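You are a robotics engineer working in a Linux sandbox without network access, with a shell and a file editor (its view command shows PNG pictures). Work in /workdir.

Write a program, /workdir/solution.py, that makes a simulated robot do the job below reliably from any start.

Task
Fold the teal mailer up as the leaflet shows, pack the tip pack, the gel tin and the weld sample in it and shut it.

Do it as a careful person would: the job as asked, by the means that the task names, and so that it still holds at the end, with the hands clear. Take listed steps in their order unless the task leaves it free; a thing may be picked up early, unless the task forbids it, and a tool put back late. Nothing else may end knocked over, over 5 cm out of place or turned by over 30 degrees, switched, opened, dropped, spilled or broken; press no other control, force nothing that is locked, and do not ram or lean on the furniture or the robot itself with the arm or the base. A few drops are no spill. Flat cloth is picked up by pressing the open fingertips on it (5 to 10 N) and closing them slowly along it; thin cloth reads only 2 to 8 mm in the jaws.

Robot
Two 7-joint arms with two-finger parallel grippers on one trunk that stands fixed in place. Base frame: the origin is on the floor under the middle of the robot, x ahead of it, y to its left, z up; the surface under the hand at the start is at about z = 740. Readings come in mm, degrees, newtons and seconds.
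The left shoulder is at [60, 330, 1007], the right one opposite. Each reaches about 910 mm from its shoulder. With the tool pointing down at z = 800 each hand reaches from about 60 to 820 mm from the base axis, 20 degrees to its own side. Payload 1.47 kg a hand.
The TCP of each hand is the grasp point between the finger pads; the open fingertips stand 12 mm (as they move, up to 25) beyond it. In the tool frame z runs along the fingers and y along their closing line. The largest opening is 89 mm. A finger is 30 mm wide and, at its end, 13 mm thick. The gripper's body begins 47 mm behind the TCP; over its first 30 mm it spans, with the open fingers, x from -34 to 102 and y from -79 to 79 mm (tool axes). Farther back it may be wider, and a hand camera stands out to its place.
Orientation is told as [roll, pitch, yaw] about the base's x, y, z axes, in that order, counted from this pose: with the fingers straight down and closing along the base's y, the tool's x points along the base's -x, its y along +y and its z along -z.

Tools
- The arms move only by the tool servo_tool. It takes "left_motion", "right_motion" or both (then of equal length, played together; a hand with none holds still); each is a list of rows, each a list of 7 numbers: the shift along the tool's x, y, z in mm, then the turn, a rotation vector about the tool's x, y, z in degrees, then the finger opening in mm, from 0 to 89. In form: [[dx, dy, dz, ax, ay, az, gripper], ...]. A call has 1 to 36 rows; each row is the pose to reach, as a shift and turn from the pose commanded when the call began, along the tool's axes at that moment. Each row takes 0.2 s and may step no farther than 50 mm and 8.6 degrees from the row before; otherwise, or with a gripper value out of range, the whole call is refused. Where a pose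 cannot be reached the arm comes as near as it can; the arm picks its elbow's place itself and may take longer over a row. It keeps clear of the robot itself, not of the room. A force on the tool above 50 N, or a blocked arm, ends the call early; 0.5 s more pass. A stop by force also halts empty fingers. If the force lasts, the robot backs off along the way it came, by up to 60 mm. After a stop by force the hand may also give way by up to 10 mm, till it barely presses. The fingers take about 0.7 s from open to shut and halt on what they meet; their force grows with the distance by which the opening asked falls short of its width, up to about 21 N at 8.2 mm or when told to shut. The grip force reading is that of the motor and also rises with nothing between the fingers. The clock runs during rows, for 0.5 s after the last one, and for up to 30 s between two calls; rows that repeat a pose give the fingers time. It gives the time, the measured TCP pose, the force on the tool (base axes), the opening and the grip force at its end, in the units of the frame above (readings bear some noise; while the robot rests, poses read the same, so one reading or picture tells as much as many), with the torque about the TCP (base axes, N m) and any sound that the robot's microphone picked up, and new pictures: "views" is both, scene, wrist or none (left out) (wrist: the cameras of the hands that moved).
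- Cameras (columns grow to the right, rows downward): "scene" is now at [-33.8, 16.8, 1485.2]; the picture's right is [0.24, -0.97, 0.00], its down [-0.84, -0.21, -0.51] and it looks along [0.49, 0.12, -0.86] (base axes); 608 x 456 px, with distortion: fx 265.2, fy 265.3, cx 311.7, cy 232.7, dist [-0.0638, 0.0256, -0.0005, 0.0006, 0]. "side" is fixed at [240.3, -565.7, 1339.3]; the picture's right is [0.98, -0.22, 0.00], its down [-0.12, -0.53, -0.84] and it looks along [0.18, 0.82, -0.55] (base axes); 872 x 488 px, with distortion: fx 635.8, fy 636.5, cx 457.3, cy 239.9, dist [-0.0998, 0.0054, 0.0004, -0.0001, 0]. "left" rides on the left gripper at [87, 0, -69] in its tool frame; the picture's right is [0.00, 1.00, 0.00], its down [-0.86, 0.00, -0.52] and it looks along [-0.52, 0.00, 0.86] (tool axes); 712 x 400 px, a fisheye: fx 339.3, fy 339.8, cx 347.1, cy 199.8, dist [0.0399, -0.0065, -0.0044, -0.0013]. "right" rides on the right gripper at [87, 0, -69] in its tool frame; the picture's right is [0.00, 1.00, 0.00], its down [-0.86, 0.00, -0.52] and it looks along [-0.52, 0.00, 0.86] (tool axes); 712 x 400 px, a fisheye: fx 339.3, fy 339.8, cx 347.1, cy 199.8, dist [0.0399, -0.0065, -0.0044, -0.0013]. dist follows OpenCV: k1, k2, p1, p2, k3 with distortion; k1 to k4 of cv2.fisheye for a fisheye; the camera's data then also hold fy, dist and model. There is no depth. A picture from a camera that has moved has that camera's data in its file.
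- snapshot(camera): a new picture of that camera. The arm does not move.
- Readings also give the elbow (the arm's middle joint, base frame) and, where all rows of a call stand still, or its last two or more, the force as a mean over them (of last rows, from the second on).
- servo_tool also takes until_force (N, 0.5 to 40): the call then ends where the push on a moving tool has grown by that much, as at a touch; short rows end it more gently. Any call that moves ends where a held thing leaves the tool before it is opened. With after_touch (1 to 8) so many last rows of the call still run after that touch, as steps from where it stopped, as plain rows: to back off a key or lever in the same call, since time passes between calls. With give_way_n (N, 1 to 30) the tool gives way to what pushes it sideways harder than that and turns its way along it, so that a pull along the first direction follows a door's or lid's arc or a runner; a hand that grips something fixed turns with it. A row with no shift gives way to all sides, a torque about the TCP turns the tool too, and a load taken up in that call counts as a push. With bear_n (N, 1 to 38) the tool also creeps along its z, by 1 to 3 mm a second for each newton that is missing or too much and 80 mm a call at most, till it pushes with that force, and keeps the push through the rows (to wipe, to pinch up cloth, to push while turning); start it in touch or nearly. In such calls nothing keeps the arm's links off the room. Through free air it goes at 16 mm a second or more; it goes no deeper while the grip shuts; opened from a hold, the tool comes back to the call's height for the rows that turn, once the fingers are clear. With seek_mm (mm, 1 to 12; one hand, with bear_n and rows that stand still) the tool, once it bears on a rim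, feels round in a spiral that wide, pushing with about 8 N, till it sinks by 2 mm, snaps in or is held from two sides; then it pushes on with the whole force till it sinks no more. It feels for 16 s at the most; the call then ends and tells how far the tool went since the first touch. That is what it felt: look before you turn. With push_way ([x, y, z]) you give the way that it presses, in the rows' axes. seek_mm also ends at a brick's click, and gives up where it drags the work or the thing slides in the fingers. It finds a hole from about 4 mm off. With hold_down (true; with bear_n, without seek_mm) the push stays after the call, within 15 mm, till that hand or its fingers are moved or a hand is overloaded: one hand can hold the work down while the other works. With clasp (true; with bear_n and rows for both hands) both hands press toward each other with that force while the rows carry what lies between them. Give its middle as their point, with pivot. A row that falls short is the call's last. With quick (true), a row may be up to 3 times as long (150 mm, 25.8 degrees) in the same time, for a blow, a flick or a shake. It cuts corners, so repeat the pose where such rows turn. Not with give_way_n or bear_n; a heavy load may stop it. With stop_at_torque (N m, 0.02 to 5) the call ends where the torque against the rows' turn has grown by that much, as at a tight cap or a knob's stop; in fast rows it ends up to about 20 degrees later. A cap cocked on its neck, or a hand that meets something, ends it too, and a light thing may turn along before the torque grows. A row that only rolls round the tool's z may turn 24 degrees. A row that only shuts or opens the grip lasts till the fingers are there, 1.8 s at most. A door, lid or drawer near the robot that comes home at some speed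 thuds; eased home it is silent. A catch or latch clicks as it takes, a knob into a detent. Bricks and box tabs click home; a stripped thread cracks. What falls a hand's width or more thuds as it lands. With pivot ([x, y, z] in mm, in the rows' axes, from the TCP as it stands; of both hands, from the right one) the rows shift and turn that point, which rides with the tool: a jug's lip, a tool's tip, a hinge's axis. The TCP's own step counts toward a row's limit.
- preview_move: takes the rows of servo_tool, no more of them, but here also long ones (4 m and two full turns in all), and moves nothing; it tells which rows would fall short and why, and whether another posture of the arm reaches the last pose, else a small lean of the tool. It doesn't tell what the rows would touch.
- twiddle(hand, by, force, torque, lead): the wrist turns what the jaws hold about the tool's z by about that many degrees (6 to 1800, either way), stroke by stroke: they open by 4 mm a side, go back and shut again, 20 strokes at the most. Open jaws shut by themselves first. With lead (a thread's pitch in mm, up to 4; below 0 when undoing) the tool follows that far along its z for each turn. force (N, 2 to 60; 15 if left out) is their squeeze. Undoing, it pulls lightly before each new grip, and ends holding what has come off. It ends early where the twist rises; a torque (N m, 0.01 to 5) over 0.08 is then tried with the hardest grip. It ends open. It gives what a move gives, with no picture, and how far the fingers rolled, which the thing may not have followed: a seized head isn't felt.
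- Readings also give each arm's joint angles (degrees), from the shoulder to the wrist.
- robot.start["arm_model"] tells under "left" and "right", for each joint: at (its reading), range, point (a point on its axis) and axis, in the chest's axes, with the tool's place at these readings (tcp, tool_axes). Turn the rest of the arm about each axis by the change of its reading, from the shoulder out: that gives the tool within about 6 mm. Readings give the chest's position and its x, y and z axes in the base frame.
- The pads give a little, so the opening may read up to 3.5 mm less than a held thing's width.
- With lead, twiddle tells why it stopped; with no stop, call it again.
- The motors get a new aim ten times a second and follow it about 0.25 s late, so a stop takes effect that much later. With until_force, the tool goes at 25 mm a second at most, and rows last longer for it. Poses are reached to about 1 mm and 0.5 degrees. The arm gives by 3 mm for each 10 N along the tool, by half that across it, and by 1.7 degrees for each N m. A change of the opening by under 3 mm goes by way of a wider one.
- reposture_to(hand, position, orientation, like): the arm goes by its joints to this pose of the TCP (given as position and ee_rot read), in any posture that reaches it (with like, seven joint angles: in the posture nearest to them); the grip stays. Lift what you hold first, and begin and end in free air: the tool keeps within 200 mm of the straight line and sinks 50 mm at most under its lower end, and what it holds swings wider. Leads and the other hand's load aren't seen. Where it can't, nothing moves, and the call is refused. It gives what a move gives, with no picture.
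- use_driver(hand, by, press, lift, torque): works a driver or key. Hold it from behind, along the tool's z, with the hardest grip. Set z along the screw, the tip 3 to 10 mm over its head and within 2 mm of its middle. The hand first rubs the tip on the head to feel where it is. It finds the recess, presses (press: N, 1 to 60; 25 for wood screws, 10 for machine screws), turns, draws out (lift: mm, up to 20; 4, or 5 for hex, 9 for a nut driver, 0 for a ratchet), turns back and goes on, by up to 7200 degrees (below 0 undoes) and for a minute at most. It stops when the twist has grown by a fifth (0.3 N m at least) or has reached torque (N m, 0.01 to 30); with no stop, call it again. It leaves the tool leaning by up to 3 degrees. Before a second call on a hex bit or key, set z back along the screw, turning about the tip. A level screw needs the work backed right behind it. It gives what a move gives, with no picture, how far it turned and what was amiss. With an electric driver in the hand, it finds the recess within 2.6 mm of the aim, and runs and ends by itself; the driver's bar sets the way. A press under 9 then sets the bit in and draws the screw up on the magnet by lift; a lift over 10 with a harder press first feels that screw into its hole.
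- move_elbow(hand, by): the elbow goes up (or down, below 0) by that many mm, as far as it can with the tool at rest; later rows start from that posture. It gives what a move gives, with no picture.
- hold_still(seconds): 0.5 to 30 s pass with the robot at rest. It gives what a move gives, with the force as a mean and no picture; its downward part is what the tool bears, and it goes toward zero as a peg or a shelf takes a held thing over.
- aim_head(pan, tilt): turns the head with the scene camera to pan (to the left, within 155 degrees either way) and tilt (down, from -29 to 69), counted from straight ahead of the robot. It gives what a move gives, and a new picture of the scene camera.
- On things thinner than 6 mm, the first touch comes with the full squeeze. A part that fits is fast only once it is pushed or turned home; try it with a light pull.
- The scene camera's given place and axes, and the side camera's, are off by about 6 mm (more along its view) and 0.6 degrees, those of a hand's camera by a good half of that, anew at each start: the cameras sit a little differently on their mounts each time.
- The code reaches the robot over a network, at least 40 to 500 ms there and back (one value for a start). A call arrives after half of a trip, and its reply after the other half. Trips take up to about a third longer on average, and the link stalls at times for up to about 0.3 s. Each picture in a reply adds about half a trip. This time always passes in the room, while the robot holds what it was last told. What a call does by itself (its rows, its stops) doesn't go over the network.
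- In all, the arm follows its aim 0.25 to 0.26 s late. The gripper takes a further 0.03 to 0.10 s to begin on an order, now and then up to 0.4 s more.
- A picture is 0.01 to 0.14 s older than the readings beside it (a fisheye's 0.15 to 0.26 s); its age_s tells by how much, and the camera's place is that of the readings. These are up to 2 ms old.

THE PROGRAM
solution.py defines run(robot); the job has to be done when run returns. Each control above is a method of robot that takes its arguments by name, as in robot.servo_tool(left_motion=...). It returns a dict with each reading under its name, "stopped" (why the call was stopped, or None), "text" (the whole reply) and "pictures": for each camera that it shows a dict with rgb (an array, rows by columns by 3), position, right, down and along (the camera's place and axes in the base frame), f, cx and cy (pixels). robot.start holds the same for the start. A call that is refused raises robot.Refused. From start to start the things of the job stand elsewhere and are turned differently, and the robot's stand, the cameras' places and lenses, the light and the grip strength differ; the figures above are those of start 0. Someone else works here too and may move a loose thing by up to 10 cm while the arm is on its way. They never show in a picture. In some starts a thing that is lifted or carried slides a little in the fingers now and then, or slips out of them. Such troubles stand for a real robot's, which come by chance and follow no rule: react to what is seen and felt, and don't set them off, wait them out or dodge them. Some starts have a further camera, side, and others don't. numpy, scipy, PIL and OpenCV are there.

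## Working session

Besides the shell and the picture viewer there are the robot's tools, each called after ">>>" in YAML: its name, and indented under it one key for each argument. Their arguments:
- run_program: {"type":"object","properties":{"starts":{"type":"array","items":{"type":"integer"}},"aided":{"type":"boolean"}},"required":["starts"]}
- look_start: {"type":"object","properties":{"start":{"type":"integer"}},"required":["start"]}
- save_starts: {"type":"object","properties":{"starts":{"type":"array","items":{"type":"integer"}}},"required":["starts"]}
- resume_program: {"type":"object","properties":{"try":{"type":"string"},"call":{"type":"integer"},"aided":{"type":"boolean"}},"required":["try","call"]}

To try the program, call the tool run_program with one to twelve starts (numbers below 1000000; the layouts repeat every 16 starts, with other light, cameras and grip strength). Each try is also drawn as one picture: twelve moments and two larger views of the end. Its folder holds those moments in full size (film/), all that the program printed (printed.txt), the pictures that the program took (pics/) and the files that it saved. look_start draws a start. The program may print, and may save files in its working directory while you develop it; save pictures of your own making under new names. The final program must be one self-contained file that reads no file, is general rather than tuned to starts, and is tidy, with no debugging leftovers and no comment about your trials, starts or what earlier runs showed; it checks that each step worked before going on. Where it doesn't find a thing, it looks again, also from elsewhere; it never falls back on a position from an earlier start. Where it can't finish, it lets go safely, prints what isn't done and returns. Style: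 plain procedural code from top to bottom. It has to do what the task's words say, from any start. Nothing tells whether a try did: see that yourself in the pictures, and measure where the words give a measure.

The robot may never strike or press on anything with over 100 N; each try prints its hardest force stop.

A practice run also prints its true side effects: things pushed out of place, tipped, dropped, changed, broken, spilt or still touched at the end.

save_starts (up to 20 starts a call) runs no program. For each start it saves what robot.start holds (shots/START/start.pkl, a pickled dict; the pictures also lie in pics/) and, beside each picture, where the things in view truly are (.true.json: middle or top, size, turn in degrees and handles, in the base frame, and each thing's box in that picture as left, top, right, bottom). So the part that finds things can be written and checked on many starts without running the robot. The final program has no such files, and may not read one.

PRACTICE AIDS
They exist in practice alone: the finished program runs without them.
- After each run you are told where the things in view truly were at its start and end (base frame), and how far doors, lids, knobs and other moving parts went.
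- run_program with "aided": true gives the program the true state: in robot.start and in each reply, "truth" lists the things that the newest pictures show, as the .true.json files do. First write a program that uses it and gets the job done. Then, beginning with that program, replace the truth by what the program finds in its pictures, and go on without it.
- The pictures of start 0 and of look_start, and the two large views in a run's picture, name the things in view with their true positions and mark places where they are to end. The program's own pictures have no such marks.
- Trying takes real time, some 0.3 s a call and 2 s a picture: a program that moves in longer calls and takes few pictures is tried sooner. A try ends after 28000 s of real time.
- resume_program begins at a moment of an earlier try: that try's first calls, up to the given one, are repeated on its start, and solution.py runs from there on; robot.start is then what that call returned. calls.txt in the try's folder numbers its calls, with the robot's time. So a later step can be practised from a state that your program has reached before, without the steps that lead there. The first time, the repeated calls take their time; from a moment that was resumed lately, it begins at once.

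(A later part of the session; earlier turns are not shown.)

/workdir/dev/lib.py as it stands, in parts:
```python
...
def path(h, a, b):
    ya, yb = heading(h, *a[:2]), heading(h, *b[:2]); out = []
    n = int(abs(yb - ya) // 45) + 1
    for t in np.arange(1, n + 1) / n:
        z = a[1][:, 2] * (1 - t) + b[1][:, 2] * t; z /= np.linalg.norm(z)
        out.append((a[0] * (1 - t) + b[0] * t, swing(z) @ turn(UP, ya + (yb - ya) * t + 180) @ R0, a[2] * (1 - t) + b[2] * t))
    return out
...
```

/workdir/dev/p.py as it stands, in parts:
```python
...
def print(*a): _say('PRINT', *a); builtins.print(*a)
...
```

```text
truly, at the start (base frame, mm): teal mailer middle [413.0, 117.0, 741.0], turned -61.0 degrees; tip pack middle [434.0, -178.0, 748.0], turned 100.0 degrees; teal mailer inside top [416.0, 119.0, 743.0], turned -61.0 degrees; gel tin middle [403.0, -300.0, 749.0], turned -118.0 degrees; weld sample middle [608.0, -246.0, 749.0], turned -131.0 degrees; teal mailer back wall middle [483.0, 157.0, 741.0], turned to -0.0 degrees (shut 90.0, open 0.0); teal mailer right outer wall middle [473.0, 10.0, 741.0], turned to -0.0 degrees (shut 90.0, open 0.0); teal mailer right back ear middle [537.0, 58.0, 741.0], turned to 0.0 degrees (shut 90.0, open 0.0); teal mailer front wall middle [343.0, 78.0, 741.0], turned to 0.0 degrees (shut 90.0, open 0.0); teal mailer right wall top middle [489.0, -18.0, 741.0], turned to -0.0 degrees (shut 90.0, open 0.0); teal mailer lid middle [552.0, 196.0, 741.0], turned to -0.0 degrees (shut 90.0, open 0.0); teal mailer right front ear middle [399.0, -20.0, 741.0], turned to -0.0 degrees (shut 90.0, open 0.0); teal mailer left back ear middle [426.0, 254.0, 741.0], turned to 0.0 degrees (shut 90.0, open 0.0); teal mailer right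 lid wing middle [603.0, 106.0, 741.0], turned to 0.0 degrees (shut 90.0, open 0.0); teal mailer left outer wall middle [353.0, 224.0, 741.0], turned to -0.0 degrees (shut 90.0, open 0.0); teal mailer right inner wall middle [504.0, -45.0, 741.0], turned to -0.0 degrees (shut 90.0, open 0.0)
truly, at the end (base frame, mm): teal mailer middle [387.0, 216.0, 741.0], turned -113.0 degrees; tip pack middle [406.0, 255.0, 751.0], turned 157.0 degrees; teal mailer inside top [390.0, 214.0, 743.0], turned -113.0 degrees; gel tin middle [374.0, 176.0, 752.0], turned -33.0 degrees; weld sample middle [389.0, 218.0, 752.0], turned -23.0 degrees; practice torch middle [417.0, 520.0, 801.0], turned -90.0 degrees; teal mailer left wall top middle [422.0, 299.0, 800.0], turned to 81.0 degrees (shut 90.0, open 0.0); teal mailer left front ear middle [393.0, 311.0, 771.0], turned to 89.4 degrees (shut 90.0, open 0.0); teal mailer left outer wall middle [423.0, 302.0, 771.0], turned to 89.6 degrees (shut 90.0, open 0.0); teal mailer left lid wing middle [419.0, 291.0, 776.0], turned to 90.6 degrees (shut 90.0, open 0.0); teal mailer left inner wall middle [420.0, 296.0, 772.0], turned to 98.2 degrees (shut 90.0, open 0.0); teal mailer left back ear middle [448.0, 288.0, 769.0], turned to 89.5 degrees (shut 90.0, open 0.0); teal mailer lid middle [387.0, 216.0, 797.0], turned to 91.3 degrees (shut 90.0, open 0.0); teal mailer front wall middle [337.0, 237.0, 770.0], turned to 86.1 degrees (shut 90.0, open 0.0); teal mailer tuck flap middle [341.0, 235.0, 769.0], turned to 88.1 degrees (shut 90.0, open 0.0); teal mailer back wall middle [433.0, 196.0, 771.0], turned to 91.3 degrees (shut 90.0, open 0.0)
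truly, parts that move: teal mailer back wall turns from 90 (shut) to 0 (open) degrees: -0 at the start, -0 to 146.3 on the way, 91.3 at the end; teal mailer right outer wall turns from 90 (shut) to 0 (open) degrees: -0 at the start, -0.9 to 90.8 on the way, 89.5 at the end; teal mailer right back ear turns from 90 (shut) to 0 (open) degrees: 0 at the start, -23.2 to 143.6 on the way, 89.5 at the end; teal mailer front wall turns from 90 (shut) to 0 (open) degrees: 0 at the start, 0 to 148.8 on the way, 86.1 at the end; teal mailer right wall top turns from 90 (shut) to 0 (open) degrees: -0 at the start, -0.6 to 91 on the way, 83.6 at the end; teal mailer lid turns from 90 (shut) to 0 (open) degrees: -0 at the start, -3.3 to 91.3 on the way, 91.3 at the end; teal mailer right front ear turns from 90 (shut) to 0 (open) degrees: -0 at the start, -35.5 to 148.4 on the way, 89.4 at the end; teal mailer left back ear turns from 90 (shut) to 0 (open) degrees: 0 at the start, -23.2 to 144.2 on the way, 89.5 at the end
The mailer is folded, packed and shut.

start 181: the program ran to its end; ended at 1381 s after 756 calls; force stops 0; side effects: none; picture: runs/078_start181/film.png
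truly, at the start (base frame, mm): teal mailer middle [478.0, 233.0, 741.0], turned -108.0 degrees; tip pack middle [380.0, -85.0, 748.0], turned 45.0 degrees; teal mailer inside top [482.0, 232.0, 743.0], turned -108.0 degrees; gel tin middle [481.0, -25.0, 749.0], turned -89.0 degrees; weld sample middle [571.0, -96.0, 749.0], turned -123.0 degrees; teal mailer front wall middle [402.0, 258.0, 741.0], turned to 0.0 degrees (shut 90.0, open 0.0); teal mailer right front ear middle [367.0, 152.0, 741.0], turned to -0.0 degrees (shut 90.0, open 0.0); teal mailer right outer wall middle [439.0, 117.0, 741.0], turned to -0.0 degrees (shut 90.0, open 0.0); teal mailer right wall top middle [429.0, 86.0, 741.0], turned to -0.0 degrees (shut 90.0, open 0.0); teal mailer back wall middle [554.0, 207.0, 741.0], turned to -0.0 degrees (shut 90.0, open 0.0); teal mailer right inner wall middle [419.0, 56.0, 741.0], turned to -0.0 degrees (shut 90.0, open 0.0); teal mailer right back ear middle [517.0, 101.0, 741.0], turned to 0.0 degrees (shut 90.0, open 0.0); teal mailer left front ear middle [438.0, 365.0, 741.0], turned to -0.0 degrees (shut 90.0, open 0.0); teal mailer left outer wall middle [517.0, 349.0, 741.0], turned to -0.0 degrees (shut 90.0, open 0.0); teal mailer right lid wing middle [597.0, 85.0, 741.0], turned to 0.0 degrees (shut 90.0, open 0.0); teal mailer left wall top middle [527.0, 380.0, 741.0], turned to -0.0 degrees (shut 90.0, open 0.0)
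truly, at the end (base frame, mm): teal mailer middle [434.0, 254.0, 741.0], turned -102.0 degrees; tip pack middle [447.0, 297.0, 751.0], turned 167.0 degrees; teal mailer inside top [437.0, 254.0, 743.0], turned -102.0 degrees; gel tin middle [424.0, 213.0, 752.0], turned -26.0 degrees; weld sample middle [436.0, 256.0, 752.0], turned -13.0 degrees; teal mailer left wall top middle [453.0, 343.0, 800.0], turned to 80.3 degrees (shut 90.0, open 0.0); teal mailer left front ear middle [421.0, 349.0, 771.0], turned to 89.4 degrees (shut 90.0, open 0.0); teal mailer left lid wing middle [452.0, 335.0, 776.0], turned to 89.7 degrees (shut 90.0, open 0.0); practice torch middle [466.0, 670.0, 801.0], turned -90.0 degrees; teal mailer left outer wall middle [453.0, 346.0, 771.0], turned to 89.6 degrees (shut 90.0, open 0.0); teal mailer left inner wall middle [452.0, 339.0, 772.0], turned to 98.9 degrees (shut 90.0, open 0.0); teal mailer left back ear middle [480.0, 337.0, 769.0], turned to 89.5 degrees (shut 90.0, open 0.0); teal mailer lid middle [434.0, 254.0, 797.0], turned to 91.3 degrees (shut 90.0, open 0.0); teal mailer front wall middle [380.0, 266.0, 770.0], turned to 83.5 degrees (shut 90.0, open 0.0); teal mailer tuck flap middle [386.0, 265.0, 769.0], turned to 88.1 degrees (shut 90.0, open 0.0); teal mailer back wall middle [483.0, 244.0, 771.0], turned to 91.3 degrees (shut 90.0, open 0.0)
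truly, parts that move: teal mailer front wall turns from 90 (shut) to 0 (open) degrees: 0 at the start, 0 to 145.9 on the way, 83.5 at the end; teal mailer right front ear turns from 90 (shut) to 0 (open) degrees: -0 at the start, -26.6 to 146.7 on the way, 89.4 at the end; teal mailer right outer wall turns from 90 (shut) to 0 (open) degrees: -0 at the start, -0.1 to 90.6 on the way, 89.5 at the end; teal mailer right wall top turns from 90 (shut) to 0 (open) degrees: -0 at the start, -0.6 to 94.9 on the way, 83.3 at the end; teal mailer back wall turns from 90 (shut) to 0 (open) degrees: -0 at the start, -0 to 146.8 on the way, 91.3 at the end; teal mailer right inner wall turns from 90 (shut) to 0 (open) degrees: -0 at the start, -10.3 to 119 on the way, 95.9 at the end; teal mailer right back ear turns from 90 (shut) to 0 (open) degrees: 0 at the start, -24.5 to 146.3 on the way, 89.5 at the end; teal mailer left front ear turns from 90 (shut) to 0 (open) degrees: -0 at the start, -26.6 to 151.9 on the way, 89.4 at the end
Trouble with packing the weld sample: the weld sample has moved.
The mailer is folded, packed and shut.

start 183: the program ran to its end; ended at 1505 s after 882 calls; force stops 0; side effects: none; picture: runs/078_start183/film.png
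truly, at the start (base frame, mm): teal mailer middle [548.0, 218.0, 741.0], turned 52.0 degrees; tip pack middle [649.0, -30.0, 748.0], turned -74.0 degrees; teal mailer inside top [545.0, 220.0, 743.0], turned 52.0 degrees; gel tin middle [398.0, -109.0, 749.0], turned -41.0 degrees; weld sample middle [563.0, -55.0, 749.0], turned -126.0 degrees; teal mailer lid middle [423.0, 317.0, 741.0], turned to -0.0 degrees (shut 90.0, open 0.0); teal mailer back wall middle [485.0, 268.0, 741.0], turned to -0.0 degrees (shut 90.0, open 0.0); teal mailer left lid wing middle [359.0, 236.0, 741.0], turned to 0.0 degrees (shut 90.0, open 0.0); teal mailer tuck flap middle [364.0, 364.0, 741.0], turned to -0.0 degrees (shut 90.0, open 0.0); teal mailer left back ear middle [416.0, 179.0, 741.0], turned to 0.0 degrees (shut 90.0, open 0.0); teal mailer right lid wing middle [487.0, 398.0, 741.0], turned to 0.0 degrees (shut 90.0, open 0.0); teal mailer right back ear middle [556.0, 355.0, 741.0], turned to 0.0 degrees (shut 90.0, open 0.0); teal mailer left outer wall middle [472.0, 122.0, 741.0], turned to -0.0 degrees (shut 90.0, open 0.0); teal mailer right outer wall middle [624.0, 313.0, 741.0], turned to -0.0 degrees (shut 90.0, open 0.0); teal mailer left wall top middle [452.0, 96.0, 741.0], turned to -0.0 degrees (shut 90.0, open 0.0); teal mailer left inner wall middle [432.0, 72.0, 741.0], turned to -0.0 degrees (shut 90.0, open 0.0)
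truly, at the end (base frame, mm): teal mailer middle [424.0, 250.0, 741.0], turned -103.0 degrees; tip pack middle [433.0, 293.0, 751.0], turned -14.0 degrees; teal mailer inside top [427.0, 249.0, 743.0], turned -103.0 degrees; gel tin middle [415.0, 211.0, 752.0], turned 15.0 degrees; weld sample middle [425.0, 254.0, 752.0], turned -14.0 degrees; teal mailer left wall top middle [445.0, 337.0, 800.0], turned to 75.9 degrees (shut 90.0, open 0.0); teal mailer left front ear middle [415.0, 344.0, 770.0], turned to 89.5 degrees (shut 90.0, open 0.0); practice torch middle [467.0, 670.0, 801.0], turned -90.0 degrees; teal mailer left lid wing middle [444.0, 329.0, 776.0], turned to 90.4 degrees (shut 90.0, open 0.0); teal mailer left outer wall middle [445.0, 340.0, 771.0], turned to 89.7 degrees (shut 90.0, open 0.0); teal mailer left inner wall middle [444.0, 334.0, 773.0], turned to 103.2 degrees (shut 90.0, open 0.0); teal mailer left back ear middle [472.0, 331.0, 769.0], turned to 89.5 degrees (shut 90.0, open 0.0); teal mailer lid middle [424.0, 249.0, 797.0], turned to 91.3 degrees (shut 90.0, open 0.0); teal mailer front wall middle [373.0, 262.0, 770.0], turned to 88.1 degrees (shut 90.0, open 0.0); teal mailer tuck flap middle [376.0, 261.0, 769.0], turned to 88.2 degrees (shut 90.0, open 0.0); teal mailer back wall middle [473.0, 238.0, 771.0], turned to 91.3 degrees (shut 90.0, open 0.0)
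truly, parts that move: teal mailer lid turns from 90 (shut) to 0 (open) degrees: -0 at the start, -3.3 to 91.3 on the way, 91.3 at the end; teal mailer back wall turns from 90 (shut) to 0 (open) degrees: -0 at the start, -0.1 to 146.9 on the way, 91.3 at the end; teal mailer left lid wing turns from 90 (shut) to 0 (open) degrees: 0 at the start, 0 to 160.2 on the way, 90.4 at the end; teal mailer tuck flap turns from 90 (shut) to 0 (open) degrees: -0 at the start, -0 to 116.4 on the way, 88.2 at the end; teal mailer left back ear turns from 90 (shut) to 0 (open) degrees: 0 at the start, -24.8 to 143.2 on the way, 89.5 at the end; teal mailer right lid wing turns from 90 (shut) to 0 (open) degrees: 0 at the start, 0 to 164.1 on the way, 93 at the end; teal mailer right back ear turns from 90 (shut) to 0 (open) degrees: 0 at the start, -24.8 to 145.3 on the way, 89.5 at the end; teal mailer left outer wall turns from 90 (shut) to 0 (open) degrees: -0 at the start, -0.1 to 90.5 on the way, 89.7 at the end
Trouble with packing the tip pack: the tip pack is not in the fingers.
The mailer is folded, packed and shut.

start 186: the program ran to its end; ended at 1362 s after 785 calls; force stops 0; side effects: none; picture: runs/078_start186/film.png
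truly, at the start (base frame, mm): teal mailer middle [325.0, 155.0, 741.0], turned -68.0 degrees; tip pack middle [324.0, -168.0, 748.0], turned 170.0 degrees; teal mailer inside top [329.0, 157.0, 743.0], turned -68.0 degrees; gel tin middle [426.0, -144.0, 749.0], turned 2.0 degrees; weld sample middle [534.0, -118.0, 749.0], turned -175.0 degrees; teal mailer back wall middle [400.0, 185.0, 741.0], turned to -0.0 degrees (shut 90.0, open 0.0); teal mailer lid middle [473.0, 214.0, 741.0], turned to -0.0 degrees (shut 90.0, open 0.0); teal mailer right back ear middle [440.0, 80.0, 741.0], turned to 0.0 degrees (shut 90.0, open 0.0); teal mailer right lid wing middle [511.0, 119.0, 741.0], turned to 0.0 degrees (shut 90.0, open 0.0); teal mailer left back ear middle [357.0, 289.0, 741.0], turned to 0.0 degrees (shut 90.0, open 0.0); teal mailer left lid wing middle [435.0, 310.0, 741.0], turned to 0.0 degrees (shut 90.0, open 0.0); teal mailer tuck flap middle [543.0, 242.0, 741.0], turned to -0.0 degrees (shut 90.0, open 0.0); teal mailer right outer wall middle [370.0, 41.0, 741.0], turned to -0.0 degrees (shut 90.0, open 0.0); teal mailer left outer wall middle [279.0, 269.0, 741.0], turned to -0.0 degrees (shut 90.0, open 0.0); teal mailer right wall top middle [382.0, 11.0, 741.0], turned to -0.0 degrees (shut 90.0, open 0.0); teal mailer front wall middle [250.0, 125.0, 741.0], turned to 0.0 degrees (shut 90.0, open 0.0)
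truly, at the end (base frame, mm): teal mailer middle [352.0, 186.0, 741.0], turned -120.0 degrees; tip pack middle [377.0, 222.0, 751.0], turned 149.0 degrees; teal mailer inside top [355.0, 184.0, 743.0], turned -120.0 degrees; gel tin middle [335.0, 150.0, 752.0], turned 53.0 degrees; weld sample middle [355.0, 187.0, 752.0], turned -30.0 degrees; practice torch middle [366.0, 570.0, 801.0], turned -90.0 degrees; teal mailer left wall top middle [396.0, 264.0, 800.0], turned to 79.8 degrees (shut 90.0, open 0.0); teal mailer left front ear middle [369.0, 280.0, 771.0], turned to 89.4 degrees (shut 90.0, open 0.0); teal mailer left outer wall middle [398.0, 267.0, 771.0], turned to 89.6 degrees (shut 90.0, open 0.0); teal mailer left lid wing middle [393.0, 257.0, 776.0], turned to 89.1 degrees (shut 90.0, open 0.0); teal mailer left inner wall middle [395.0, 261.0, 773.0], turned to 99.3 degrees (shut 90.0, open 0.0); teal mailer left back ear middle [421.0, 250.0, 769.0], turned to 89.5 degrees (shut 90.0, open 0.0); teal mailer lid middle [352.0, 186.0, 797.0], turned to 91.3 degrees (shut 90.0, open 0.0); teal mailer front wall middle [305.0, 212.0, 770.0], turned to 85.4 degrees (shut 90.0, open 0.0); teal mailer tuck flap middle [309.0, 210.0, 769.0], turned to 88.1 degrees (shut 90.0, open 0.0); teal mailer right wall top middle [308.0, 107.0, 800.0], turned to 88.3 degrees (shut 90.0, open 0.0)
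truly, parts that move: teal mailer back wall turns from 90 (shut) to 0 (open) degrees: -0 at the start, -0 to 146 on the way, 91.3 at the end; teal mailer lid turns from 90 (shut) to 0 (open) degrees: -0 at the start, -2.6 to 91.3 on the way, 91.3 at the end; teal mailer right back ear turns from 90 (shut) to 0 (open) degrees: 0 at the start, -22.4 to 145.7 on the way, 89.4 at the end; teal mailer right lid wing turns from 90 (shut) to 0 (open) degrees: 0 at the start, 0 to 164.3 on the way, 93.1 at the end; teal mailer left back ear turns from 90 (shut) to 0 (open) degrees: 0 at the start, -22.4 to 143.7 on the way, 89.5 at the end; teal mailer left lid wing turns from 90 (shut) to 0 (open) degrees: 0 at the start, 0 to 157.9 on the way, 89.1 at the end; teal mailer tuck flap turns from 90 (shut) to 0 (open) degrees: -0 at the start, -0 to 114.7 on the way, 88.1 at the end; teal mailer right outer wall turns from 90 (shut) to 0 (open) degrees: -0 at the start, -0.4 to 90.5 on the way, 89.5 at the end
Trouble with packing the tip pack: the tip pack has moved.
The mailer is folded, packed and shut.
```

```bash
cd /workdir && cmp solution.py keep/final_078.py && cmp solution.py runs/078_start186/solution.py && echo same; awk 'length>120' solution.py; grep -n -i "start [0-9]\|trial\|debug\|truth\|open(" solution.py
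cat > tmp/g2.py <<'E'
import cv2,glob,os,numpy as np
def lab(im,t): im=np.ascontiguousarray(im); cv2.putText(im,t,(4,16),0,.55,(255,255,0),2); return im
ims=[]
for d in sorted(glob.glob('runs/078_start*')):
    f=cv2.imread(d+'/film.png'); ims.append(lab(cv2.resize(cv2.imread(sorted(glob.glob(d+'/film/*.png'))[-1]),(456,342)),d[-3:]))
cv2.imwrite('tmp/ends.png',np.vstack([np.hstack(ims[i:i+4]) for i in range(0,12,4)]))
rows=[]
for s in (175,178,183):
    fs=sorted(glob.glob('runs/078_start%d/pics/*.png'%s),key=lambda p:int(os.path.basename(p).split('_')[0]))
    sc=[i for i,p in enumerate(fs) if 'scene' in p]; names=[os.path.basename(p)[:-4] for p in fs]
    print(s,names[sc[4]-2:])
E
python3 tmp/g2.py
```

```text
same
175 ['259_right', '262_right', '275_scene', '276_left', '277_right', '286_left', '287_right', '294_left', '295_right', '297_right', '302_right', '305_right', '308_right', '321_scene', '322_left', '323_right', '332_left', '333_right', '342_left', '343_right', '346_right', '350_right', '353_right', '356_right', '372_left', '373_right', '388_left', '389_right', '406_left', '407_right', '420_left', '421_right', '436_left', '437_right', '455_left', '456_right', '470_left', '471_right', '485_left', '486_right', '506_left', '507_right', '522_left', '523_right', '530_left', '531_right', '553_left', '554_right', '581_left', '582_right', '596_left', '597_right', '606_left', '607_right', '626_left', '627_right', '657_left', '658_right', '666_scene', '671_right', '674_right', '677_right', '691_scene', '692_left', '693_right', '699_right', '705_scene', '710_right', '713_right', '716_right', '724_left', '725_right', '729_left', '730_right', '736_right', '742_scene', '747_right', '750_right', '753_right', '761_left', '762_right', '766_left', '767_right', '773_right', '779_scene',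 '784_right', '787_right', '790_right', '798_left', '799_right', '803_left', '804_right', '810_right', '823_left', '824_right', '832_left', '833_right', '842_left', '843_right', '857_left', '858_right', '867_left', '868_right', '877_left', '878_right', '892_left', '893_right', '897_left', '898_right', '913_left', '914_right', '932_left', '933_right']
178 ['580_left', '581_right', '589_scene', '594_right', '597_right', '600_right', '608_left', '609_right', '613_left', '614_right', '620_right', '627_scene', '632_right', '635_right', '638_right', '652_scene', '653_left', '654_right', '660_right', '666_scene', '671_right', '674_right', '677_right', '685_left', '686_right', '690_left', '691_right', '697_right', '704_scene', '709_right', '712_right', '715_right', '723_left', '724_right', '728_left', '729_right', '735_right', '748_left', '749_right', '756_left', '757_right', '766_left', '767_right', '782_left', '783_right', '791_left', '792_right', '801_left', '802_right', '817_left', '818_right', '822_left', '823_right', '837_left', '838_right', '857_left', '858_right']
183 ['667_left', '668_right', '676_scene', '681_right', '684_right', '687_right', '699_scene', '700_left', '701_right', '703_scene', '708_right', '711_right', '714_right', '722_left', '723_right', '727_left', '728_right', '734_right', '741_scene', '746_right', '749_right', '752_right', '760_left', '761_right', '765_left', '766_right', '772_right', '778_scene', '783_right', '786_right', '789_right', '797_left', '798_right', '802_left', '803_right', '809_right', '822_left', '823_right', '832_left', '833_right', '842_left', '843_right', '857_left', '858_right', '866_left', '867_right', '876_left', '877_right', '891_left', '892_right', '896_left', '897_right', '912_left', '913_right', '932_left', '933_right']
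```

View /workdir/tmp/ends.png

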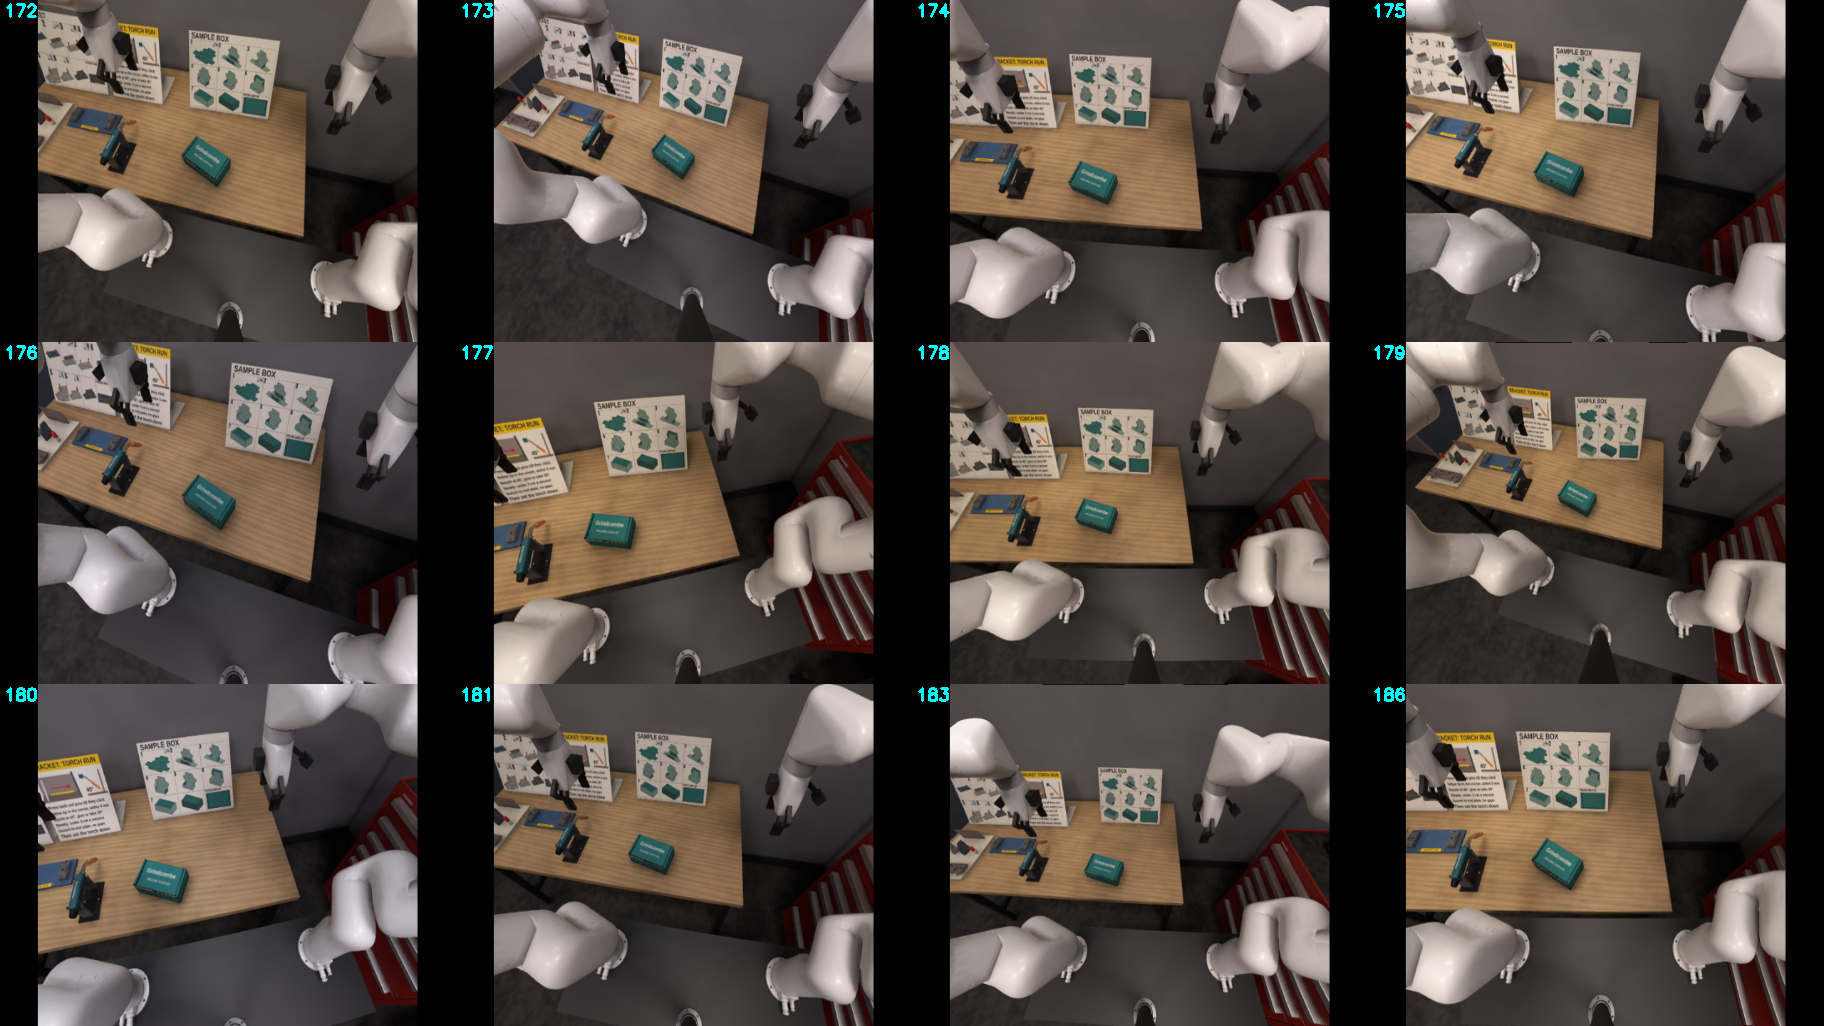

